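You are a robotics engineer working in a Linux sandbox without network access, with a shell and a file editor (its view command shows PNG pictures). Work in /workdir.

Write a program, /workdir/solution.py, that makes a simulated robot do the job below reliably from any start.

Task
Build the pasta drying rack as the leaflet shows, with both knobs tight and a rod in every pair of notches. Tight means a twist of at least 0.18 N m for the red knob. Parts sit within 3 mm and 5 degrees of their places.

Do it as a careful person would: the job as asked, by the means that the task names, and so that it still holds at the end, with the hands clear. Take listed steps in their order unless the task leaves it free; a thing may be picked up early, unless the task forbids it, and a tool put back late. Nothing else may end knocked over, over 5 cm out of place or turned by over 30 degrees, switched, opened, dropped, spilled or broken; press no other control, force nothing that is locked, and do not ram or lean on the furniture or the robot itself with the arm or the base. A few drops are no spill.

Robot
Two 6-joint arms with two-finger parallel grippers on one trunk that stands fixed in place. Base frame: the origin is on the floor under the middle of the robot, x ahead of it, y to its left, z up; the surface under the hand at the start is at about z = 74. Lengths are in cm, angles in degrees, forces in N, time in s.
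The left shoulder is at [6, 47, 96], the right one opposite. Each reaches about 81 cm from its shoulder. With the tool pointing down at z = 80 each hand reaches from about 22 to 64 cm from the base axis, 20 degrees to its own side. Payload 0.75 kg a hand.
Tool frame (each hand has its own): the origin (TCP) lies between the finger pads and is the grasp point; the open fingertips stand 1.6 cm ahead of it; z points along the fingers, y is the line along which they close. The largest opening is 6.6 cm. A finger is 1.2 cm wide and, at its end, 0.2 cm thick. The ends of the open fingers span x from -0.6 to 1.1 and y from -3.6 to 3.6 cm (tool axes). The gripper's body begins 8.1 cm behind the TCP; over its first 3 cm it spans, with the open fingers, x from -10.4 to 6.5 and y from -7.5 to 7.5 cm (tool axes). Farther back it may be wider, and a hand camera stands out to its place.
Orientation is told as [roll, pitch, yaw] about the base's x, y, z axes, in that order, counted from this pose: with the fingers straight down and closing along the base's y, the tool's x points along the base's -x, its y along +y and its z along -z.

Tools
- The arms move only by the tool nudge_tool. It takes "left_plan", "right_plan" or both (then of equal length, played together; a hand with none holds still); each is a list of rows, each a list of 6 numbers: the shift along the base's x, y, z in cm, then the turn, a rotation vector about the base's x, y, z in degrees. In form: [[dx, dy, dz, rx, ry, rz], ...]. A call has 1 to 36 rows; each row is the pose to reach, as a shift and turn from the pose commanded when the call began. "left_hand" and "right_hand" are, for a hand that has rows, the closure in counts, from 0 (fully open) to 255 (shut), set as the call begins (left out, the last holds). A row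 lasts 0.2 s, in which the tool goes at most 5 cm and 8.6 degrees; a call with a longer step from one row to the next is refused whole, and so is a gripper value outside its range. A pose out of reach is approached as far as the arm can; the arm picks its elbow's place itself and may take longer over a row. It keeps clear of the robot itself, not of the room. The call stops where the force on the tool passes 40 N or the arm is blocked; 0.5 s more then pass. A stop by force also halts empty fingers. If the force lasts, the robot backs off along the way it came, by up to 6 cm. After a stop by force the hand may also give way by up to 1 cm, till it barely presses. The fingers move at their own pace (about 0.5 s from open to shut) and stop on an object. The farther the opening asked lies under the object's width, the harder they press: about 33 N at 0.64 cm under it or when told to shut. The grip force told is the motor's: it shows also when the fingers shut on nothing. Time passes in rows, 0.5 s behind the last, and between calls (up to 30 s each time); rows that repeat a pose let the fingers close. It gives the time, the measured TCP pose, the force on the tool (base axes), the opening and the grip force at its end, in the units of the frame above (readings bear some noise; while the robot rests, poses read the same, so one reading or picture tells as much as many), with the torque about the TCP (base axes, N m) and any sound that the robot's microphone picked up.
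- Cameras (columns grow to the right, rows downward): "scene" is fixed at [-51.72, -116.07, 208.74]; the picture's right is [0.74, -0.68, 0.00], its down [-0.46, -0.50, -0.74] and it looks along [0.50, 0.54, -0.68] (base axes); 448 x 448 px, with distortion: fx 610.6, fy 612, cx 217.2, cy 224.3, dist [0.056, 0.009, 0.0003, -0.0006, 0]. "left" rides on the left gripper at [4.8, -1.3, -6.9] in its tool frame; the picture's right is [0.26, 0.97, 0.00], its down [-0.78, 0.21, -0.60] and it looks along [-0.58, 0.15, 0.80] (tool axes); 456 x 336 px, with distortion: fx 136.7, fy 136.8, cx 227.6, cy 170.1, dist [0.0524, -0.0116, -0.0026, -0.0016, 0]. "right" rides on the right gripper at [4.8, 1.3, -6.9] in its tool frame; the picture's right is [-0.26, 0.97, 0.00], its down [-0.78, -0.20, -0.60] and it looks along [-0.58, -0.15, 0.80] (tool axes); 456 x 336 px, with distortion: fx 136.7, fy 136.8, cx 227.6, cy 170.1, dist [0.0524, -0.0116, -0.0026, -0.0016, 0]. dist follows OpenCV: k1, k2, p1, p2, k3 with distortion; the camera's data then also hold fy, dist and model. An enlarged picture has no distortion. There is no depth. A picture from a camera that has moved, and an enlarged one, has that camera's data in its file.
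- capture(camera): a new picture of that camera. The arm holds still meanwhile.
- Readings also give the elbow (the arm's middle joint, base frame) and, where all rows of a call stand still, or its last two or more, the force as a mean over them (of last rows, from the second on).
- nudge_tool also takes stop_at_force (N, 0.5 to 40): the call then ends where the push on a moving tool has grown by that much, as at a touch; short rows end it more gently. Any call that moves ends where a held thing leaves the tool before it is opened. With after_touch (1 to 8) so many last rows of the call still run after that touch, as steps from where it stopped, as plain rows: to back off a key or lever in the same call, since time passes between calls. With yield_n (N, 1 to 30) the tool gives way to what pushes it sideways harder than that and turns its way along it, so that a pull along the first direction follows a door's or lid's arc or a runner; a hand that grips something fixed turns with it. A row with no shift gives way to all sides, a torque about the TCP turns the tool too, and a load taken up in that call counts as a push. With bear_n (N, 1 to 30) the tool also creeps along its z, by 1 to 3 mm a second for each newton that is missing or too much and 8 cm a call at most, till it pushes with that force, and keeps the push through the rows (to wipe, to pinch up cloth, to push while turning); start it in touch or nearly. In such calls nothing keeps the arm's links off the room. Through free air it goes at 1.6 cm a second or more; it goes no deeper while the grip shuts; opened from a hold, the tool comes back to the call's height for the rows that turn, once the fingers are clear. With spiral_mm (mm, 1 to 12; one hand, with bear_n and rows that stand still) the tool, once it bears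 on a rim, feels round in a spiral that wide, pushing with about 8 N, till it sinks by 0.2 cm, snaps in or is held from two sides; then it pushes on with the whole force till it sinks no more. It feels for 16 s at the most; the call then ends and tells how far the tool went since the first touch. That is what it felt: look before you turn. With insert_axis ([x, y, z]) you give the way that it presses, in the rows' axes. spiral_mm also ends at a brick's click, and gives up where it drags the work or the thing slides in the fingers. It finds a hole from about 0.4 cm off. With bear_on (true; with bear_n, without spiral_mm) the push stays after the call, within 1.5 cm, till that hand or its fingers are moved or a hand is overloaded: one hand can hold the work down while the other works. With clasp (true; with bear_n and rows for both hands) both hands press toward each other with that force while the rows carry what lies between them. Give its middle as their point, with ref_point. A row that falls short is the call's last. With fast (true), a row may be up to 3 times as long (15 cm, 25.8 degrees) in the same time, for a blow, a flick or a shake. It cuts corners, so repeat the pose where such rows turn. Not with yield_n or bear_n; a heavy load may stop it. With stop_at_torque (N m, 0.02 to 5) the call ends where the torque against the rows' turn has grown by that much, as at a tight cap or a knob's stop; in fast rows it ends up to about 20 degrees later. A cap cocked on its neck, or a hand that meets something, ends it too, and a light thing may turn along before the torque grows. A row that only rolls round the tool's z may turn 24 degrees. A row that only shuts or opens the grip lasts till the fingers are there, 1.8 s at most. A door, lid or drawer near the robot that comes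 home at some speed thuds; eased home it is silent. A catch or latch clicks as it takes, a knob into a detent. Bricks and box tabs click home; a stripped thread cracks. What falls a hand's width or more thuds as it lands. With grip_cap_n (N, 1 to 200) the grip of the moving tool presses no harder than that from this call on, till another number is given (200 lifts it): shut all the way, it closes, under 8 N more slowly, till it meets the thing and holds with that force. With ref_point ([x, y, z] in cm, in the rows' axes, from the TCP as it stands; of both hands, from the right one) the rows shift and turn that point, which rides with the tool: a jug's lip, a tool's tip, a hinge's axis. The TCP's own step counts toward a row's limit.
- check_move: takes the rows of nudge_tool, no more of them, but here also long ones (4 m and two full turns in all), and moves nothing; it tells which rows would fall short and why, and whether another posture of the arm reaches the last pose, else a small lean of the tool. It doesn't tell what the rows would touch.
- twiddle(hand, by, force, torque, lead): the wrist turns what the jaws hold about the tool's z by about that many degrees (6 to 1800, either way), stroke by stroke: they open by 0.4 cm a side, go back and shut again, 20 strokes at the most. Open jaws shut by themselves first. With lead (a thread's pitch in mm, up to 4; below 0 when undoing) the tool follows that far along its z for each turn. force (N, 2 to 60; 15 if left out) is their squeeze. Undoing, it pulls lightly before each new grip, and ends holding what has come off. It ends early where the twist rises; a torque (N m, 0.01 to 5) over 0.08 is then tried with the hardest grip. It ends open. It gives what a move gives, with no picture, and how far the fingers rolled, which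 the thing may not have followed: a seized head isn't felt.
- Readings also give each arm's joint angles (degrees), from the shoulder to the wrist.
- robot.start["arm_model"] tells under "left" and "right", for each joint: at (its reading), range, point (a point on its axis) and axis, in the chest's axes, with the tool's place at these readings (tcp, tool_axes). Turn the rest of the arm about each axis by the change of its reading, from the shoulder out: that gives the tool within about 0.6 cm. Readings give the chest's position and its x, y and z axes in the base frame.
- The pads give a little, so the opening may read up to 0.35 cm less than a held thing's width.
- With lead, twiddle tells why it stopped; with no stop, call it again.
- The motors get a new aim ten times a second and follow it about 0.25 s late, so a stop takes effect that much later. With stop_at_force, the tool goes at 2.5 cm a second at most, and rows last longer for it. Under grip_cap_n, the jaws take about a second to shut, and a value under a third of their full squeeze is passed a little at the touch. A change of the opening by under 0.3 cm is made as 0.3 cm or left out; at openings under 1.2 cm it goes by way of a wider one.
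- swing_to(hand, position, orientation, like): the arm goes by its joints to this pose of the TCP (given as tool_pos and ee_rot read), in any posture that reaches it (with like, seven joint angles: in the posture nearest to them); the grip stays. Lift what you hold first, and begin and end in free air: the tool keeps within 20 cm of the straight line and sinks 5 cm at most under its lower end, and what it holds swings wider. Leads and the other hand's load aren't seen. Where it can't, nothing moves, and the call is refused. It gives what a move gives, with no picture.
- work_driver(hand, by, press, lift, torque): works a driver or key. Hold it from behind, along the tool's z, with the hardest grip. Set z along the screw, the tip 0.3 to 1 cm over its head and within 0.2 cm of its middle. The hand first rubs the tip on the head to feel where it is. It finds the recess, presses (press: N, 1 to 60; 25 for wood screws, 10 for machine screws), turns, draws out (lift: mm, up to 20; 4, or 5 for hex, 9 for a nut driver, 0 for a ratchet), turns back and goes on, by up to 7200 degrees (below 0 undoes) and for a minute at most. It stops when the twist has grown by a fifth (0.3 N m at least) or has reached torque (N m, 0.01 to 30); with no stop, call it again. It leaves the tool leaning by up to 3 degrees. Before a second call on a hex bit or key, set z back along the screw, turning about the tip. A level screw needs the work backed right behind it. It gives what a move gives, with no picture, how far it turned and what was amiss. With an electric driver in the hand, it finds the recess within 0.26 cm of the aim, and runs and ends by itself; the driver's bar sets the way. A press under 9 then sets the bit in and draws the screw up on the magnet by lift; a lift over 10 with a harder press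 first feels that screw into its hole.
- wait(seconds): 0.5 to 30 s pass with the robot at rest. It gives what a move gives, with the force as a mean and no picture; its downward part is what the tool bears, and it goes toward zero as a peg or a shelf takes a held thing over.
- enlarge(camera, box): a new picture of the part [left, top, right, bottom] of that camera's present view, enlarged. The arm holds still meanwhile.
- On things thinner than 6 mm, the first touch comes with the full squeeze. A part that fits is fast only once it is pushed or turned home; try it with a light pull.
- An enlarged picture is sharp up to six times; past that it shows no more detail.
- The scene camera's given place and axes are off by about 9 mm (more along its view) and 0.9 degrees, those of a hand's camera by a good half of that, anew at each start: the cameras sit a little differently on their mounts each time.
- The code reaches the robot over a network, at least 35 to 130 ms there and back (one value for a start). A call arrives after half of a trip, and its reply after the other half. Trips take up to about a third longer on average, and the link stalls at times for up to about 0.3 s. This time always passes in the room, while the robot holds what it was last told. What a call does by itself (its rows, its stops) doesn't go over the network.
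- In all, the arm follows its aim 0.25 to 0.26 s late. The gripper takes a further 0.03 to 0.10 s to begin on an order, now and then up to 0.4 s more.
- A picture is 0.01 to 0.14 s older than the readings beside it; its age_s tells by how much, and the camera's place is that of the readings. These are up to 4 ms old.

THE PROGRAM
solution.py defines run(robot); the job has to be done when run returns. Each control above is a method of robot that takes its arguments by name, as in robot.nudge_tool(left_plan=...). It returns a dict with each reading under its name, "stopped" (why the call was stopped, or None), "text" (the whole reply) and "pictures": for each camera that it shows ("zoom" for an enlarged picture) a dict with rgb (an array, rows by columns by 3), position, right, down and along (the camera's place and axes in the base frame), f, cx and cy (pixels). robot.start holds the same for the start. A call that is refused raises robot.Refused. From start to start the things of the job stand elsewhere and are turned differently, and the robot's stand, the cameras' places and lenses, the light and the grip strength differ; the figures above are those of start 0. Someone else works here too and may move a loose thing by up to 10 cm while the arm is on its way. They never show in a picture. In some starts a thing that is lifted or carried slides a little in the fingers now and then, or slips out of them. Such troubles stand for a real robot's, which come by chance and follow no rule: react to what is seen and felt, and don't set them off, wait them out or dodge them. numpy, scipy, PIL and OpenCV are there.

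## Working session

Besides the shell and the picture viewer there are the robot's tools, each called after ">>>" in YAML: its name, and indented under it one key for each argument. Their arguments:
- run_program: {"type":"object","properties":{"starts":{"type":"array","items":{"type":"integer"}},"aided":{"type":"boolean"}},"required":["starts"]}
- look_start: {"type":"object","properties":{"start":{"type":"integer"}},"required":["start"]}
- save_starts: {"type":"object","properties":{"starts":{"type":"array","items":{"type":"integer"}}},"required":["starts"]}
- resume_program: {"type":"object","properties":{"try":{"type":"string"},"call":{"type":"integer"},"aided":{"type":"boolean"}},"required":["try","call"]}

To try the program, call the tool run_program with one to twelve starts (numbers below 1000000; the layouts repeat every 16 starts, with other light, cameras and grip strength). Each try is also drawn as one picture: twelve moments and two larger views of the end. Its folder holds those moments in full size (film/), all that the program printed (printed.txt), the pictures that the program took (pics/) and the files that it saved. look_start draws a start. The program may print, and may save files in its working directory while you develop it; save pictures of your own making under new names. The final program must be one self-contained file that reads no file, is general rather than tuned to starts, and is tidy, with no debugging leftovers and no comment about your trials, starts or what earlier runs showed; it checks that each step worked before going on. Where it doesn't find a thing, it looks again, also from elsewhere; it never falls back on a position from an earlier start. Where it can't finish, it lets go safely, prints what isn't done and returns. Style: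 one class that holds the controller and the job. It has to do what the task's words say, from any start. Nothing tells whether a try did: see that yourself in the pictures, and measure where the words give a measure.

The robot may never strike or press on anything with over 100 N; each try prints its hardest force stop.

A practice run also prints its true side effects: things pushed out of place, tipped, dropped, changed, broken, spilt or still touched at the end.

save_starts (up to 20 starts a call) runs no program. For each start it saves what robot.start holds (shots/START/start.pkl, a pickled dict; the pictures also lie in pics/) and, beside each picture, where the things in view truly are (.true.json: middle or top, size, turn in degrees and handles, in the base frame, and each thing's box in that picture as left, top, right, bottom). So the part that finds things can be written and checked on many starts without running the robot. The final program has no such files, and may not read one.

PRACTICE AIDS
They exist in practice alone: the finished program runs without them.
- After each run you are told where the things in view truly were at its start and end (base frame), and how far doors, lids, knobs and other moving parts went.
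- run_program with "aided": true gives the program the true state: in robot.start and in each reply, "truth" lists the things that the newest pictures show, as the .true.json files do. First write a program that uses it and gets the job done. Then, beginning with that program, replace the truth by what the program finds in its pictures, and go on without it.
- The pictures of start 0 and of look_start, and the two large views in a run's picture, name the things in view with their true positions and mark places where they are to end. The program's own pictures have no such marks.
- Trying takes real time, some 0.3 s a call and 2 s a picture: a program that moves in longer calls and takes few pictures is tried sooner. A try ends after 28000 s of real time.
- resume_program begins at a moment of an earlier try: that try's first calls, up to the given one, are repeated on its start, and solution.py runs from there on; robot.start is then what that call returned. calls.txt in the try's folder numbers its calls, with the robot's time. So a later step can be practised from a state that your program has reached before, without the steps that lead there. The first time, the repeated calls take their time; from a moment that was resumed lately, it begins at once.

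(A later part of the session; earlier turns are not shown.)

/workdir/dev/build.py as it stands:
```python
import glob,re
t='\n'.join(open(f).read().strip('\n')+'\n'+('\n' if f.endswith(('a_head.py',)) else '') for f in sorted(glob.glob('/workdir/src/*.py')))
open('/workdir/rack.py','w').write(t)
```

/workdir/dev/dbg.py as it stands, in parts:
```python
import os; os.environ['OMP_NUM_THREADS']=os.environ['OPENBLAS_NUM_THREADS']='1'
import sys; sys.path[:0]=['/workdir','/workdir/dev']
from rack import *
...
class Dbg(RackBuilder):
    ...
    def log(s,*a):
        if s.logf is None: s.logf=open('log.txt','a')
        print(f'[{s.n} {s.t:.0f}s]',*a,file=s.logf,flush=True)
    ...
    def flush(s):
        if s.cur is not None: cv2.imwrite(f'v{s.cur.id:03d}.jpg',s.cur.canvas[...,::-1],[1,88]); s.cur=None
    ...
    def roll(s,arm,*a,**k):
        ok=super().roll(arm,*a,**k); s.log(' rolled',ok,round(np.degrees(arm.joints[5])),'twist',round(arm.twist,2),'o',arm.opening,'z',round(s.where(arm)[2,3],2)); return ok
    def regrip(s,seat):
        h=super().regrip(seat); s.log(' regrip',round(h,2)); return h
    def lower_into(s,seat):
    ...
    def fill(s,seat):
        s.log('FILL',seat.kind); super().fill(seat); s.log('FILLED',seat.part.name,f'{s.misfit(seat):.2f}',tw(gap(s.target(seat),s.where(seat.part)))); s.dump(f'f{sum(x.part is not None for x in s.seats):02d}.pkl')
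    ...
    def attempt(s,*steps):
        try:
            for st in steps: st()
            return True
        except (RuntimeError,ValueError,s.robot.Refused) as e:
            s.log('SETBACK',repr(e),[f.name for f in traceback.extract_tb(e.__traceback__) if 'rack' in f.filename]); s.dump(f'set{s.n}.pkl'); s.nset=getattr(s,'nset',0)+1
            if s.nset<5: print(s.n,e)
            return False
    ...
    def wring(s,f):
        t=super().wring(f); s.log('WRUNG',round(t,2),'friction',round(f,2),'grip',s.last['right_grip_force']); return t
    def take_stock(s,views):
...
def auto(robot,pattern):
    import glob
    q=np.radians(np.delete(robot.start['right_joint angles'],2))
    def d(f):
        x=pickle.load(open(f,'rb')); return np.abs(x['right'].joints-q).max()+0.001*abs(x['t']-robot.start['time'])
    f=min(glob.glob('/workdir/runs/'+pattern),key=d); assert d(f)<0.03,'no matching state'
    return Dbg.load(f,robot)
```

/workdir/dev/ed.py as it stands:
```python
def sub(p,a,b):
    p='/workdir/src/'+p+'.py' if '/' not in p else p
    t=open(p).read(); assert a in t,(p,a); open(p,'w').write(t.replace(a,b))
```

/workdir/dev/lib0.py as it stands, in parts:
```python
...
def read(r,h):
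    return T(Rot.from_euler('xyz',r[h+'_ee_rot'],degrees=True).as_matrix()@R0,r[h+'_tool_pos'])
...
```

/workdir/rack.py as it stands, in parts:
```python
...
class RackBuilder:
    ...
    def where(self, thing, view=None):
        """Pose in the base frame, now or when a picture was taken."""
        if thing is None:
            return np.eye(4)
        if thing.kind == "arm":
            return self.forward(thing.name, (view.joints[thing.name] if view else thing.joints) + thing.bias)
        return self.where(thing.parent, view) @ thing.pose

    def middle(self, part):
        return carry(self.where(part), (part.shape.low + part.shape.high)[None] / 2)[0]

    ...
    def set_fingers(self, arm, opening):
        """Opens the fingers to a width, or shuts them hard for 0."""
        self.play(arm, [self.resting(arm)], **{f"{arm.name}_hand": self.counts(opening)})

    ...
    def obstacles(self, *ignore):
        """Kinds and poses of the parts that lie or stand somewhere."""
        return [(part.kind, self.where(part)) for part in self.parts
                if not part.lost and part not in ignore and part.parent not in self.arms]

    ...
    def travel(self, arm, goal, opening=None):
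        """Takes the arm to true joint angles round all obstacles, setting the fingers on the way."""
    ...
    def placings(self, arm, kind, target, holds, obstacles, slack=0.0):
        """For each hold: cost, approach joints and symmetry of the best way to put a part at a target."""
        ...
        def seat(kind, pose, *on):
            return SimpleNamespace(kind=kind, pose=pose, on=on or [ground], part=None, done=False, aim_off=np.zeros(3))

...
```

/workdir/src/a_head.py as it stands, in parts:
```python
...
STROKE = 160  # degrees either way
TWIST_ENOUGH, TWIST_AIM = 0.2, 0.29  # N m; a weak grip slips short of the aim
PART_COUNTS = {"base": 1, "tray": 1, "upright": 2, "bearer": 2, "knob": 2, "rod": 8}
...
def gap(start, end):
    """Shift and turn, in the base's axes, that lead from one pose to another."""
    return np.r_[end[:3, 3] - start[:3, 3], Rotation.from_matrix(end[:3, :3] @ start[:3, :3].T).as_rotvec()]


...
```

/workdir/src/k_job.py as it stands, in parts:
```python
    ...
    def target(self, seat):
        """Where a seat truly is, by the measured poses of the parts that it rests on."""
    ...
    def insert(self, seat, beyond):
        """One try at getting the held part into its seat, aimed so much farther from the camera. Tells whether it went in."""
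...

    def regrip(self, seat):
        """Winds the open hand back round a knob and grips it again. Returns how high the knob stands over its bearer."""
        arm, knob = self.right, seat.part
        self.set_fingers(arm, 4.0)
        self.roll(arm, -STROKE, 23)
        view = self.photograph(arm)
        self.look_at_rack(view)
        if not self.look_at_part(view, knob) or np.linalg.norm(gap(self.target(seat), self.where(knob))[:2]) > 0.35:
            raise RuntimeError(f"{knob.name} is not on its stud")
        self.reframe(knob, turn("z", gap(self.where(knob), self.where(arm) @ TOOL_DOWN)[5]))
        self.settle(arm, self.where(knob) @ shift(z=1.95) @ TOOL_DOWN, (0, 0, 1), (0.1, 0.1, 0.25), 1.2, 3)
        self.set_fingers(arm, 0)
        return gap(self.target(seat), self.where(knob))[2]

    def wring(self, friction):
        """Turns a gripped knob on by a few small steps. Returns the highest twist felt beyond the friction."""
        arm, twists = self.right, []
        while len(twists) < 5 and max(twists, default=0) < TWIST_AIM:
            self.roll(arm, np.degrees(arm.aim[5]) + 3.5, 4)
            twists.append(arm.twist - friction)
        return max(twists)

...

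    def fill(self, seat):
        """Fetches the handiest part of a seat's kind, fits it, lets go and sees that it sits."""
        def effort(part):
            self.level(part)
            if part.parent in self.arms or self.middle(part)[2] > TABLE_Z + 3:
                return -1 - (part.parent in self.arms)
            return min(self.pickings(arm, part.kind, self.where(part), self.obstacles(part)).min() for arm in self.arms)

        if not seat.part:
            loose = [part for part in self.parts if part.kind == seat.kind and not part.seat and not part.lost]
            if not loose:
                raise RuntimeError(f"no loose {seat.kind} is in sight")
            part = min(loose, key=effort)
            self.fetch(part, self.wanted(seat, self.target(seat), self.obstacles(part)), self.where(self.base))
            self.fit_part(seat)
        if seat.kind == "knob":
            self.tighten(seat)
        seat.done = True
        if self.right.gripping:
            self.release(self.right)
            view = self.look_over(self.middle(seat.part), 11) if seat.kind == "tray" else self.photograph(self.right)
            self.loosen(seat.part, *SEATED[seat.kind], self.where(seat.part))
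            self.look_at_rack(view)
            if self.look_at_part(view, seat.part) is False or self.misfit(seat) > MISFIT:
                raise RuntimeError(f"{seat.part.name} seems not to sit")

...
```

```bash
cd /workdir/dev; python3 - <<'EOF'
from ed import sub
sub('a_head','TWIST_ENOUGH, TWIST_AIM = 0.2, 0.29  # N m; a weak grip slips short of the aim','TWIST_ENOUGH, TWIST_AIM = 0.22, 0.28  # N m; a weak grip may slip short of the aim')
sub('k_job','''    def regrip(self, seat):
        """Winds the open hand back round a knob and grips it again. Returns how high the knob stands over its bearer."""
        arm, knob = self.right, seat.part
        self.set_fingers(arm, 4.0)
        self.roll(arm, -STROKE, 23)
''','''    def regrip(self, seat, degrees):
        """Winds the open hand round a knob to an angle and grips it again. Returns how high the knob stands over its bearer."""
        arm, knob = self.right, seat.part
        self.set_fingers(arm, 4.0)
        self.roll(arm, degrees, 23)
''')
s=open('/workdir/src/k_job.py').read()
a=s.index('    def wring(self, friction):'); b=s.index('    def fill(self, seat):')
s=s[:a]+'''    def wring(self, twist):
        """Turns a gripped knob on slowly, by so little that it stays between slipping fingers. Tells whether the twist came."""
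        return not self.roll(self.right, np.degrees(self.right.aim[5]) + 34, 4, stop_at_torque=twist)

    def tighten(self, seat):
        """Screws a knob down stroke by stroke, wrings it until the wrist has felt it tight, and turns its bearer square again."""
        arm, bearer, down, wrings = self.right, seat.on[0], False, []
        if arm.gripping:
            self.roll(arm, STROKE, 23, stop_at_torque=0.12)
        else:
            joints = self.placings(arm, "knob", self.target(seat), self.grasps["knob"].poses[:1], self.obstacles(seat.part))[1]
            self.travel(arm, joints[0], 4.0)
        for _ in range(30):
            height = self.regrip(seat, 37 * len(wrings) % 280 - STROKE)  # how well the fingers hold varies round the knob
            if sum(wrings) >= (2 if len(wrings) < 8 else 1):
                skew = np.degrees(gap(self.where(self.base) @ bearer.pose, self.where(bearer.part))[5])
                self.roll(arm, np.degrees(arm.aim[5]) + np.clip(skew, -4, 0), 4)
                return
            if down and height < 0.25:
                felt = self.wring(max(TWIST_AIM - 0.01 * len(wrings), TWIST_ENOUGH))
                down = felt or any(wrings) or arm.twist > 0.08 or arm.opening < 2.7
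                wrings += [felt] * bool(down)
            else:
                down = not self.roll(arm, STROKE, 23 if height > 0.15 else 12, stop_at_torque=0.12) or height < 0.08
        raise RuntimeError(f"{seat.part.name} does not get tight")

'''+s[b:]
open('/workdir/src/k_job.py','w').write(s)
p='/workdir/dev/dbg.py'; s=open(p).read()
s=s.replace("""    def regrip(s,seat):
        h=super().regrip(seat); s.log(' regrip',round(h,2)); return h""","""    def regrip(s,seat,a):
        h=super().regrip(seat,a); s.log(' regrip',round(h,2),s.angle(seat) if s.truth else ''); return h
    def angle(b,seat):
        p=b.middle(seat.part); out=[]
        for name in ('red knob','notched bearer'):
            c=[t for t in b.truth if t['name']==name and np.hypot(*(np.array(t['centre'])-p)[:2])<2 and t['centre'][2]>90]
            out.append(c[0]['yaw'] if c else np.nan)
        return 'ANGLE %g'%((out[0]-out[1])%360)""")
s=s.replace("""t=super().wring(f); s.log('WRUNG',round(t,2),'friction',round(f,2),'grip',s.last['right_grip_force']); return t""","""t=super().wring(f); s.log('WRUNG',t,round(f,2),'twist',round(s.right.twist,2),'o',s.right.opening,'grip',s.last['right_grip_force']); return t""")
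open(p,'w').write(s)
EOF
python3 build.py; grep -n 'twist\|wring\|regrip\|tighten' mock.py; python3 mock.py 027_start17 036_start38 | tail -3
cat > ../solution.py <<'EOF'
import sys; sys.path.insert(0,'/workdir/dev')
from dbg import *
def run(robot):
    b=auto(robot,'0[34]*/f05.pkl')
    try: b.attempt(lambda: b.fill(b.seats[5]), lambda: b.fill(b.seats[6]))
    except Exception: b.log(traceback.format_exc()); print('EXC')
    b.flush()
    print(' '.join(l.split('] ')[1].replace('regrip','').replace('WRUNG','').replace('ANGLE ','@').split(' twist')[0].strip() for l in open('log.txt') if 'ANGLE' in l and float(l.split('regrip')[1].split()[0])<0.1 or 'WRUNG' in l))
EOF
cd ..; grep -h "DUMP f05" runs/036_start38/log.txt runs/040_start53/log.txt runs/036_start36/log.txt
```

```text
11:        arm.twist=0
21:    def tighten(s,seat): s.roll(s.right,160,23); seat.part.pose=seat.part.pose@shift(z=-0.5)
027_start17 ok cpu 15s sim 509s calls 499 pics 162 grasps 28 lays 4 slides 1
036_start38 ok cpu 12s sim 496s calls 502 pics 164 grasps 28 lays 4 slides 1
[238 280s] DUMP f05.pkl call 238
[236 296s] DUMP f05.pkl call 236
[316 398s] DUMP f05.pkl call 316
```

```bash
cd /workdir; ls; cat solution.py; ls runs; wc -l src/*.py rack.py
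```

```text
__pycache__
dev
pics
rack.py
runs
shots
solution.py
src
start0
tab.py
import sys; sys.path.insert(0,'/workdir/dev')
from dbg import *
def run(robot):
    b=auto(robot,'0[34]*/f05.pkl')
    try: b.attempt(lambda: b.fill(b.seats[5]), lambda: b.fill(b.seats[6]))
    except Exception: b.log(traceback.format_exc()); print('EXC')
    b.flush()
    print(' '.join(l.split('] ')[1].replace('regrip','').replace('WRUNG','').replace('ANGLE ','@').split(' twist')[0].strip() for l in open('log.txt') if 'ANGLE' in l and float(l.split('regrip')[1].split()[0])<0.1 or 'WRUNG' in l))
002_start1
003_start2
004_start0
005_start0
005_start4
005_start5
006_start0
007_start2
008_start0
009_start0
009_start1
009_start2
009_start3
009_start4
009_start5
009_start6
009_start7
010_start0
010_start2
010_start5
010_start6
011_start0
011_start3
011_start4
012_start4
012_start5
013_start12
013_start15
013_start8
013_start9
014_start15
015_start15
016_start15
017_start15
018_start15
019_start15
020_start15
021_start15
022_start15
023_start15
024_start15
025_start15
026_start0
027_start16
027_start17
027_start18
027_start19
027_start20
027_start21
027_start22
027_start23
027_start24
027_start25
027_start26
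027_start27
031_start19
032_start19
033_start19
034_start19
035_start28
035_start29
035_start30
035_start31
035_start32
035_start34
036_start33
036_start35
036_start36
036_start37
036_start38
036_start39
037_start40
038_start41
038_start42
038_start43
038_start44
038_start45
038_start46
039_start44
040_start47
040_start48
040_start49
040_start50
040_start51
040_start52
040_start53
040_start54
040_start55
040_start56
040_start57
040_start58
041_start55
042_start54
043_start57
044_start49
044_start50
044_start52
044_start54
044_start57
045_start51
046_start51
047_start51
048_start51
049_start51
   166 src/a_head.py
    30 src/b_init.py
    69 src/b_models.py
   185 src/c_vision.py
    38 src/d_kin.py
   139 src/e_state.py
   161 src/f_motion.py
   192 src/g_plan.py
   190 src/h_survey.py
   341 src/i_grasp.py
   158 src/j_site.py
   322 src/k_job.py
  1996 rack.py
  3987 total
```

```bash
cd /workdir; cat src/k_job.py
```

```text
    # ------------------------------------------------------------------ fitting the parts

    def target(self, seat):
        """Where a seat truly is, by the measured poses of the parts that it rests on."""
        poses = [self.where(on.part) @ invert(on.pose) @ seat.pose for on in seat.on]
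        if len(poses) == 1:
            return poses[0]
        a, b = (poses[0] @ shift(z=SOCKET_X))[:3, 3], (poses[1] @ shift(z=-SOCKET_X))[:3, 3]
        pose = advance(poses[0], np.r_[(a + b) / 2 - poses[0][:3, 3], np.cross(poses[0][:3, 2], (a - b) / np.linalg.norm(a - b))])
        return pose @ shift(z=(invert(pose) @ self.where(self.base) @ seat.pose)[2, 3] / 2)

    def misfit(self, seat):
        """How far a seat's part is from its place. A raised edge of the tray counts more: it rides on a rail."""
        marks = np.array(MARKS[seat.kind])
        misses = carry(self.where(seat.part), marks) - carry(self.target(seat), marks)
        return max(np.linalg.norm(misses, axis=1).max(), 3 * misses[:, 2].max() * (seat.kind == "tray"))

    def look_at_rack(self, view):
        """Measures the rack's frame in a picture. Tells for each of its parts whether it showed."""
        moves = [(self.base, (0.04, 0.04, 0.003), (0.03, 0.03, 0.15), None)]
        for seat in self.seats[:5]:
            if seat.part:
                moves.append((seat.part, 0.005, (0.1, 0.1, 0.3) if seat.kind == "upright" else 0.05, self.where(seat.part)))
        return {move[0].name: seen for move, seen in zip(moves, self.follow(view, moves))}

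    def look_at_part(self, view, part):
        """Measures a part in its seat. Tells whether it showed there."""
        return self.track(view, part, *SEATED[part.kind], self.where(part))

    def look_at_seat(self, seat):
        """Measures the held part and what it is to rest on, in one picture."""
        seen = self.look_at_rack(self.in_hand(self.right))
        if True not in seen.values() or all(seen[on.part.name] is False for on in seat.on):
            raise RuntimeError(f"{seat.on[0].part.name} is not where it was")
        if not self.holds_well(self.right):
            raise RuntimeError(f"{self.right.load.name} has slid in the fingers")

    def hover(self, seat, height, offset=(0, 0, 0)):
        """The tool's pose with the held part some height over its seat."""
        return shift(*seat.aim_off + (0, 0, height)) @ self.target(seat) @ invert(self.right.load.pose) @ shift(*offset)

    def height(self, seat):
        """How high the held part is over its seat."""
        return gap(self.hover(seat, 0), self.where(self.right))[2]

    def push(self, arm, point, force):
        """Presses down with a force at a point of the tool, then eases off."""
        aim = arm.aim
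        lead = self.give(arm, arm.joints, point, (0, 0, -force))
        if force and self.play(arm, [aim + lead * share for share in (0.33, 0.67, 1, 1)]):
            self.play(arm, [aim])

    def line_up(self, seat):
        """Brings the held part to where it almost touches its seat. Returns its leading point, in the tool's frame."""
        arm, way = self.right, FITTING[seat.kind]
        tip = carry(arm.load.pose, np.array([way.tip]))[0]
        self.settle(arm, self.hover(seat, way.clear + 0.8), tip, (0.15, 0.15, 0.3), way.degrees, 2)
        self.look_at_seat(seat)
        self.settle(arm, self.hover(seat, way.entry + 0.35), tip, (way.play, way.play, 0.22), way.degrees, 5)
        return tip

    def engaged(self, seat):
        """Whether a tenon that sticks is in its hole, so that drawing it out would lift the other part along."""
        self.in_hand(self.right)
        miss = gap(self.target(seat), self.where(self.right.load))
        return miss[2] < FITTING[seat.kind].entry - 0.6 and np.linalg.norm(miss[3:5]) < np.radians(4)

    def lower_into(self, seat):
        """Lowers the held part into its seat. Tells whether it went in."""
        arm, way, tip = self.right, FITTING[seat.kind], self.line_up(seat)
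        tenon = way.entry > 1.5
        for height in [way.entry - 0.7] * tenon + [way.last]:
            self.glide(arm, self.hover(seat, height), 0.25, free=False)
            if self.height(seat) > height + 0.3 and not way.force:
                self.glide(arm, self.hover(seat, height - 0.15), 0.25, free=False)
            hindered = self.height(seat) > height + 0.4
            if hindered:
                self.push(arm, tip, way.force / 2)
            if hindered and not (self.engaged(seat) if tenon and height < 0 else self.height(seat) < height + 0.4):
                return False
        if way.force:
            self.push(arm, tip, way.force)
            if self.height(seat) > way.last + 0.4:
                self.push(arm, tip, 1.8 * way.force)
        else:
            self.settle(arm, self.hover(seat, way.last), tip, (0.09, 0.09, 0.4), 1, 3)
        return True

    def start_thread(self, seat):
        """Sets the held knob on its stud and turns it a little. Tells whether a light pull lifts the bearer along."""
        arm, knob, bearer = self.right, self.right.load, seat.on[0].part
        self.line_up(seat)
        self.raise_by(arm, 0.3 - self.height(seat), 0.15, free=False)
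        self.roll(arm, np.degrees(arm.aim[5]) + 69, 23)
        rolled = turn("z", gap(self.where(knob), self.target(seat))[5])
        self.reframe(knob, rolled)
        for _ in range(3):
            if self.height(seat) < STUD + 0.35:
                self.glide(arm, self.hover(seat, STUD + 0.6), 0.3)
        view = self.photograph(arm)
        self.look_at_load(arm, view)
        known, lying, fits = self.cov.copy(), bearer.pose, []
        lift = self.where(bearer)[:3, :3].T @ gap(self.hover(seat, CAUGHT), self.where(arm))[:3]
        self.loosen(bearer, (0.1, 0.1, 0.15), 1)
        for bearer.pose in (lying @ shift(*lift), lying):
            fits += filter(None, [self.sight(view, bearer)])
        self.cov, fit = known, max(fits, key=lambda each: each.quality + each.weakest, default=None)
        if fit and (invert(fit.pose) @ self.relation(knob, arm.camera)[0])[2, 3] > BEARER_TOP + STUD + 0.1:
            self.reframe(knob, invert(rolled))
            return False
        self.glide(arm, self.hover(seat, CAUGHT - 0.15), 0.3, free=False)
        self.push(arm, (0, 0, 0), FITTING["knob"].force)
        return True

    def insert(self, seat, beyond):
        """One try at getting the held part into its seat, aimed so much farther from the camera. Tells whether it went in."""
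        arm, way = self.right, FITTING[seat.kind]
        away = (self.target(seat) - self.where(arm.camera))[:3, 3] * (1, 1, 0)
        seat.aim_off = beyond * away / np.linalg.norm(away)
        views = [self.hover(seat, way.clear + 1.2, np.multiply(way.view, (1, side, 1))) for side in (1, -1)]
        self.glide(arm, min(views, key=lambda pose: np.linalg.norm(pose[:3, 3] - SHOULDER["right"])))
        self.look_at_seat(seat)
        if self.start_thread(seat) if seat.kind == "knob" else self.lower_into(seat):
            return True
        self.raise_by(arm, way.clear + 1.2 - self.height(seat))
        return False

    def slip_in(self, seat):
        """Sets the tray down on the corner next to the fingers, draws that corner up against the rails, and lays the tray flat."""
        arm, tray = self.right, self.right.load
        sides = np.sign(invert(tray.pose)[:2, 3])
        corner = shift(*sides * (9, 5))

        def held(short, height, tilt=1):
            lean = spin("x", -3.5 * tilt * sides[1]) @ spin("y", 2 * tilt * sides[0])
            return self.target(seat) @ corner @ shift(*-sides * short, height) @ lean @ invert(tray.pose @ corner)

        self.glide(arm, held((0.7, 3), 2))
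        self.look_at_seat(seat)
        self.settle(arm, held(0.7, 0.9), (tray.pose @ corner)[:3, 3], (0.15, 0.15, 0.25))
        self.glide(arm, held(0.7, 0), 0.25, free=False)
        lead = self.give(arm, arm.joints, FINGERTIP, self.target(seat)[:3, :2] @ sides * 1.3)
        lead = gap(self.where(arm), self.forward(arm.name, arm.joints + arm.bias + lead))
        for goal in (held(-0.25, -0.08), held(-0.25, -0.15, 0)):
            self.glide(arm, advance(goal, lead), 0.12, free=False)
        self.glide(arm, self.where(arm), free=False)
        self.loosen(self.base, (0.3, 0.3, 0), (0, 0, 1))

    def fit_part(self, seat):
        """Puts the part in the right hand into its seat."""
        arm, part = self.right, self.right.load
        cost, joints, symmetry = self.placings(arm, seat.kind, self.target(seat), invert(part.pose)[None], self.obstacles(), 0.2)
        if not np.isfinite(cost[0]):
            raise RuntimeError(f"{part.name} can't be fitted as it is held")
        self.reframe(part, invert(symmetry[0]))
        self.withdraw(self.left)
        self.travel(arm, joints[0])
        if seat.kind == "tray":
            self.slip_in(seat)
        elif not any(self.insert(seat, beyond) for beyond in BEYOND.get(seat.kind, np.zeros(4))):
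            raise RuntimeError(f"{part.name} does not go in")
        support = seat.on[0].part
        self.put(part, support, invert(self.where(support)) @ self.target(seat) @ shift(z=CAUGHT * (seat.kind == "knob")), 0.02, 0.05)
        seat.part, part.seat, arm.load = part, seat, None

    def regrip(self, seat, degrees):
        """Winds the open hand round a knob to an angle and grips it again. Returns how high the knob stands over its bearer."""
        arm, knob = self.right, seat.part
        self.set_fingers(arm, 4.0)
        self.roll(arm, degrees, 23)
        view = self.photograph(arm)
        self.look_at_rack(view)
        if not self.look_at_part(view, knob) or np.linalg.norm(gap(self.target(seat), self.where(knob))[:2]) > 0.35:
            raise RuntimeError(f"{knob.name} is not on its stud")
        self.reframe(knob, turn("z", gap(self.where(knob), self.where(arm) @ TOOL_DOWN)[5]))
        self.settle(arm, self.where(knob) @ shift(z=1.95) @ TOOL_DOWN, (0, 0, 1), (0.1, 0.1, 0.25), 1.2, 3)
        self.set_fingers(arm, 0)
        return gap(self.target(seat), self.where(knob))[2]

    def wring(self, twist):
        """Turns a gripped knob on slowly, by so little that it stays between slipping fingers. Tells whether the twist came."""
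        return not self.roll(self.right, np.degrees(self.right.aim[5]) + 34, 4, stop_at_torque=twist)

    def tighten(self, seat):
        """Screws a knob down stroke by stroke, wrings it until the wrist has felt it tight, and turns its bearer square again."""
        arm, bearer, down, wrings = self.right, seat.on[0], False, []
        if arm.gripping:
            self.roll(arm, STROKE, 23, stop_at_torque=0.12)
        else:
            joints = self.placings(arm, "knob", self.target(seat), self.grasps["knob"].poses[:1], self.obstacles(seat.part))[1]
            self.travel(arm, joints[0], 4.0)
        for _ in range(30):
            height = self.regrip(seat, 37 * len(wrings) % 280 - STROKE)  # how well the fingers hold varies round the knob
            if sum(wrings) >= (2 if len(wrings) < 8 else 1):
                skew = np.degrees(gap(self.where(self.base) @ bearer.pose, self.where(bearer.part))[5])
                self.roll(arm, np.degrees(arm.aim[5]) + np.clip(skew, -4, 0), 4)
                return
            if down and height < 0.25:
                felt = self.wring(max(TWIST_AIM - 0.01 * len(wrings), TWIST_ENOUGH))
                down = felt or any(wrings) or arm.twist > 0.08 or arm.opening < 2.7
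                wrings += [felt] * bool(down)
            else:
                down = not self.roll(arm, STROKE, 23 if height > 0.15 else 12, stop_at_torque=0.12) or height < 0.08
        raise RuntimeError(f"{seat.part.name} does not get tight")

    def fill(self, seat):
        """Fetches the handiest part of a seat's kind, fits it, lets go and sees that it sits."""
        def effort(part):
            self.level(part)
            if part.parent in self.arms or self.middle(part)[2] > TABLE_Z + 3:
                return -1 - (part.parent in self.arms)
            return min(self.pickings(arm, part.kind, self.where(part), self.obstacles(part)).min() for arm in self.arms)

        if not seat.part:
            loose = [part for part in self.parts if part.kind == seat.kind and not part.seat and not part.lost]
            if not loose:
                raise RuntimeError(f"no loose {seat.kind} is in sight")
            part = min(loose, key=effort)
            self.fetch(part, self.wanted(seat, self.target(seat), self.obstacles(part)), self.where(self.base))
            self.fit_part(seat)
        if seat.kind == "knob":
            self.tighten(seat)
        seat.done = True
        if self.right.gripping:
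            self.release(self.right)
            view = self.look_over(self.middle(seat.part), 11) if seat.kind == "tray" else self.photograph(self.right)
            self.loosen(seat.part, *SEATED[seat.kind], self.where(seat.part))
            self.look_at_rack(view)
            if self.look_at_part(view, seat.part) is False or self.misfit(seat) > MISFIT:
                raise RuntimeError(f"{seat.part.name} seems not to sit")

    def inspect(self):
        """Looks the rack over from above, and empties the seats whose parts are gone or don't sit."""
        filled = [seat for seat in self.seats if seat.part]
        top = self.where(self.base) @ shift(z=BASE_TOP + (POST_LENGTH + 2) * (len(filled) > 1))
        looks = []
        for x, yaw in ((SOCKET_X - 2, 60), (2 - SOCKET_X, -60)):
            view = self.look_over((top @ shift(x))[:3, 3], 10, yaw)
            looks.append(self.look_at_rack(view))
            looks[-1].update({seat.part.name: self.look_at_part(view, seat.part) for seat in filled if seat.kind in ("knob", "rod")})
        if not any(True in look.values() for look in looks):
            raise RuntimeError("the rack is not where it was")
        for seat in filled[::-1]:
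            part, seen = seat.part, [look[seat.part.name] for look in looks]
            gone = False in seen and True not in seen
            fast = seat.kind == "knob" and seat.done or any(on is seat for other in self.seats if other.part for on in other.on)
            leeway = {"knob": STUD, "rod": 0.2, "tray": 1.0 * (len(filled) > 1)}.get(seat.kind, 0)  # for what is hard to see
            if not fast and (gone or self.misfit(seat) > MISFIT + leeway):
                self.attach(part, None)
                seat.part, seat.done, part.seat, part.lost, part.fallen = None, False, None, gone, gone

    # ------------------------------------------------------------------ the job

    def recover(self):
        """After a setback: frees the hands, and looks anew for the base, the loose parts and those in their seats."""
        for arm in self.arms:
            if arm.gripping and not arm.load:
                self.release(arm)
        for arm in self.arms:
            self.withdraw(arm)
        views = self.survey(offset=(0, 0, 4, -3)[self.stalls % 4])
        if self.table is not None:
            self.find_base(views)
        if any(seat.part for seat in self.seats):
            self.inspect()
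        self.take_stock(views)
        for part in self.parts:
            if part.fallen and not part.lost and part.parent is None and part.kind in TUMBLED:
                self.identify(part, part.spot, [self.look_over(self.middle(part), 7)])
        for arm in self.arms:
            if arm.load and self.stalls > 1:
                self.lay_aside(arm, self.where(self.base))

    def assemble(self):
        """Does what is left of the leaflet's steps, and checks the whole."""
        if not self.seats[1].part or self.stalls > 1 and self.site_cost(self.where(self.base)) == np.inf:
            self.prepare_site()
        for seat in self.seats:
            if not seat.done:
                self.fill(seat)
        self.inspect()
        if not all(seat.done for seat in self.seats):
            raise RuntimeError("a part has left its seat")

    def attempt(self, *steps):
        """Runs steps until one meets a setback. Tells whether all went through."""
        try:
            for step in steps:
                step()
            return True
        except (RuntimeError, ValueError, self.robot.Refused) as setback:
            print(f"Setback: {setback}")
            return False

    def clear_hands(self):
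        for arm in self.arms:
            if arm.load:
                self.attempt(lambda: self.lay_aside(arm, self.where(self.base)))
            if arm.gripping and not arm.load:
                self.release(arm)
        for arm in self.arms:
            self.attempt(lambda: self.withdraw(arm))

    def carry_on(self, steps):
        """Runs steps, and after each setback recovers and assembles on, for as long as the rack keeps growing."""
        furthest = 0
        while self.stalls < 8 and not self.attempt(*steps):
            done, steps = sum(seat.done for seat in self.seats), [self.recover, self.assemble]
            self.stalls, furthest = 1 + self.stalls * (done <= furthest), max(done, furthest)
        self.clear_hands()

    def build(self):
        for arm in self.arms:
            self.anchor(arm)
        self.attempt(lambda: self.take_stock(self.survey()))
        self.carry_on([self.recover] * any(part.lost for part in self.parts) + [self.assemble])
        missing = [seat.kind for seat in self.seats if not seat.done]
        print(f"Not done: {', '.join(missing)}" if missing else "The rack is built.")


def run(robot):
    RackBuilder(robot).build()
```

>>> resume_program:
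  try: "036_start38"
  call: 238
  aided: true

```text
start 38: the program ran to its end; ended at 573 s after 190 calls; force stops 0; side effects: none; picture: runs/050_start38/film.png
truly, at the start (base frame, cm): rack base middle [44.4, 4.7, 75.5], turned -77.0 degrees; flour tray middle [54.9, -38.9, 74.9], turned 107.0 degrees; square upright middle [38.0, -15.7, 75.3], turned -81.0 degrees; notched bearer middle [23.3, 7.3, 74.9], turned -97.0 degrees; square upright middle [34.9, -23.8, 75.3], turned -96.0 degrees; notched bearer middle [30.6, 3.6, 74.9], turned -95.0 degrees; drying rod middle [47.2, 49.1, 75.6], turned -14.0 degrees; drying rod middle [46.4, 46.0, 75.6], turned -14.0 degrees; drying rod middle [45.6, 42.9, 75.6], turned -14.0 degrees; drying rod middle [44.9, 39.8, 75.6], turned -14.0 degrees; drying rod middle [44.1, 36.7, 75.6], turned -14.0 degrees; drying rod middle [43.4, 33.6, 75.6], turned -14.0 degrees; drying rod middle [42.6, 30.5, 75.6], turned -14.0 degrees; drying rod middle [41.8, 27.4, 75.6], turned -14.0 degrees; red knob middle [23.4, -10.4, 75.1], turned 8.0 degrees; red knob middle [27.7, -32.5, 75.1], turned 135.0 degrees
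truly, at the end (base frame, cm): rack base middle [43.5, -21.8, 75.5], turned -76.0 degrees; flour tray middle [43.6, -21.8, 77.5], turned -77.0 degrees; square upright middle [46.3, -32.9, 85.4], turned -75.0 degrees; notched bearer middle [40.8, -10.6, 94.5], turned 13.0 degrees; square upright middle [40.8, -10.6, 85.4], turned -75.0 degrees; notched bearer middle [46.3, -32.9, 94.5], turned 13.0 degrees; drying rod middle [47.2, 49.1, 75.6], turned -14.0 degrees; drying rod middle [46.4, 46.0, 75.6], turned -14.0 degrees; drying rod middle [45.6, 42.9, 75.6], turned -14.0 degrees; drying rod middle [44.9, 39.8, 75.6], turned -14.0 degrees; drying rod middle [44.1, 36.7, 75.6], turned -14.0 degrees; drying rod middle [43.4, 33.6, 75.6], turned -14.0 degrees; drying rod middle [42.6, 30.5, 75.6], turned -14.0 degrees; drying rod middle [41.8, 27.4, 75.6], turned -14.0 degrees; red knob middle [46.3, -32.9, 96.5], turned 78.0 degrees; red knob middle [40.8, -10.6, 96.5], turned 53.0 degrees
0.05 @174 0.01 @70 True 0.28 -0.01 @65 False 0.27 -0.04 @64 True 0.26 -0.02 @65 0.03 @142 -0.0 @46 False 0.28 0.0 @43 True 0.27 -0.02 @42 True 0.26 -0.05 @40
```

>>> resume_program:
  try: "040_start53"
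  call: 236
  aided: true

```text
start 53: the program ran to its end; ended at 573 s after 186 calls; force stops 0; side effects: none; picture: runs/051_start53/film.png
truly, at the start (base frame, cm): rack base middle [47.8, -9.2, 75.5], turned -88.0 degrees; flour tray middle [46.1, -50.0, 74.9], turned -70.0 degrees; square upright middle [46.4, -30.7, 75.3], turned -93.0 degrees; notched bearer middle [24.0, -7.8, 74.9], turned -89.0 degrees; square upright middle [40.9, -35.8, 75.3], turned -90.0 degrees; notched bearer middle [30.7, -8.8, 74.9], turned -89.0 degrees; drying rod middle [37.3, 32.1, 75.6], turned -1.0 degrees; drying rod middle [45.7, 40.2, 74.7], turned -175.0 degrees; drying rod middle [37.1, 25.7, 75.6], turned -1.0 degrees; drying rod middle [37.1, 22.5, 75.6], turned -1.0 degrees; drying rod middle [37.0, 19.3, 75.6], turned -1.0 degrees; drying rod middle [36.9, 16.1, 75.6], turned -1.0 degrees; drying rod middle [36.9, 12.9, 75.6], turned -1.0 degrees; drying rod middle [36.8, 9.7, 75.6], turned -1.0 degrees; red knob middle [25.9, -36.5, 75.1], turned -164.0 degrees; red knob middle [24.2, -43.2, 75.1], turned -142.0 degrees
truly, at the end (base frame, cm): rack base middle [43.3, -19.3, 75.5], turned -74.0 degrees; flour tray middle [43.3, -19.3, 77.5], turned -74.0 degrees; square upright middle [40.2, -8.3, 85.4], turned -73.0 degrees; notched bearer middle [40.2, -8.3, 94.5], turned -165.0 degrees; notched bearer middle [46.5, -30.4, 94.5], turned -164.0 degrees; drying rod middle [37.3, 32.1, 75.6], turned -1.0 degrees; drying rod middle [45.7, 40.2, 74.7], turned -175.0 degrees; drying rod middle [37.1, 25.7, 75.6], turned -1.0 degrees; drying rod middle [37.1, 22.5, 75.6], turned -1.0 degrees; drying rod middle [37.0, 19.3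, 75.6], turned -1.0 degrees; drying rod middle [36.9, 16.1, 75.6], turned -1.0 degrees; drying rod middle [36.9, 12.9, 75.6], turned -1.0 degrees; drying rod middle [36.8, 9.7, 75.6], turned -1.0 degrees; red knob middle [46.5, -30.4, 96.5], turned -123.0 degrees; red knob middle [40.2, -8.3, 96.5], turned -9.0 degrees; rod cradle middle [37.0, 20.9, 75.0], turned -91.0 degrees
0.07 @144 0.02 @43 False 0.28 0.01 @42 True 0.27 -0.06 @41 False 0.26 -0.04 @41 True 0.25 -0.01 @41 0.05 @197 0.03 @160 True 0.28 0.02 @157 True 0.27 -0.02 @155
```

>>> resume_program:
  try: "036_start36"
  call: 316
  aided: true

```text
start 36: the program ran to its end; ended at 685 s after 194 calls; force stops 0; side effects: none; picture: runs/052_start36/film.png
truly, at the start (base frame, cm): rack base middle [43.8, -13.4, 75.5], turned -95.0 degrees; flour tray middle [42.1, -61.4, 74.9], turned -22.0 degrees; square upright middle [45.5, -33.8, 75.3], turned -92.0 degrees; notched bearer middle [24.5, -19.1, 74.9], turned 95.0 degrees; square upright middle [44.1, -43.3, 75.3], turned -117.0 degrees; notched bearer middle [30.9, -17.6, 74.9], turned -85.0 degrees; drying rod middle [40.2, 27.6, 75.6], turned -4.0 degrees; drying rod middle [40.0, 24.4, 75.6], turned -4.0 degrees; drying rod middle [43.6, 39.8, 74.7], turned 161.0 degrees; drying rod middle [39.6, 18.0, 75.6], turned -4.0 degrees; drying rod middle [39.4, 14.8, 75.6], turned -4.0 degrees; drying rod middle [39.2, 11.6, 75.6], turned -4.0 degrees; drying rod middle [39.0, 8.4, 75.6], turned -4.0 degrees; drying rod middle [38.8, 5.3, 75.6], turned -4.0 degrees; red knob middle [24.5, -56.2, 75.1], turned 82.0 degrees; red knob middle [23.1, -35.7, 75.1], turned 68.0 degrees
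truly, at the end (base frame, cm): rack base middle [44.3, -20.6, 75.5], turned -69.0 degrees; flour tray middle [44.3, -20.6, 77.5], turned -69.0 degrees; square upright middle [48.4, -31.3, 85.4], turned -67.0 degrees; notched bearer middle [48.4, -31.3, 94.5], turned -159.0 degrees; square upright middle [40.1, -9.8, 85.4], turned -68.0 degrees; notched bearer middle [40.1, -9.8, 94.5], turned 21.0 degrees; drying rod middle [40.2, 27.6, 75.6], turned -4.0 degrees; drying rod middle [40.0, 24.4, 75.6], turned -4.0 degrees; drying rod middle [43.6, 39.8, 74.7], turned 161.0 degrees; drying rod middle [39.6, 18.0, 75.6], turned -4.0 degrees; drying rod middle [39.4, 14.8, 75.6], turned -4.0 degrees; drying rod middle [39.2, 11.6, 75.6], turned -4.0 degrees; drying rod middle [39.0, 8.4, 75.6], turned -4.0 degrees; drying rod middle [38.8, 5.3, 75.6], turned -4.0 degrees; red knob middle [40.1, -9.8, 96.5], turned 38.0 degrees; red knob middle [48.4, -31.3, 96.5], turned 117.0 degrees
0.05 @134 0.0 @21 True 0.28 0.0 @17 False 0.27 -0.0 @16 True 0.26 -0.01 @16 0.03 @20 0.0 @282 False 0.28 -0.01 @278 True 0.27 -0.05 @276 True 0.26 -0.04 @276
```

```bash
cd /workdir/dev; python3 build.py; python3 mock.py 027_start17 036_start38 2>&1 | tail -5; cd ..; cp dev/wrap.py solution.py; cat solution.py
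```

```text
027_start17 ok cpu 20s sim 509s calls 499 pics 162 grasps 28 lays 4 slides 1
036_start38 ok cpu 12s sim 496s calls 502 pics 164 grasps 28 lays 4 slides 1
import sys; sys.path.insert(0,'/workdir/dev')
from dbg import *
def run(robot):
    b=Dbg(robot)
    try: b.build()
    except Exception: b.log(traceback.format_exc()); print('EXC')
    b.flush()
```

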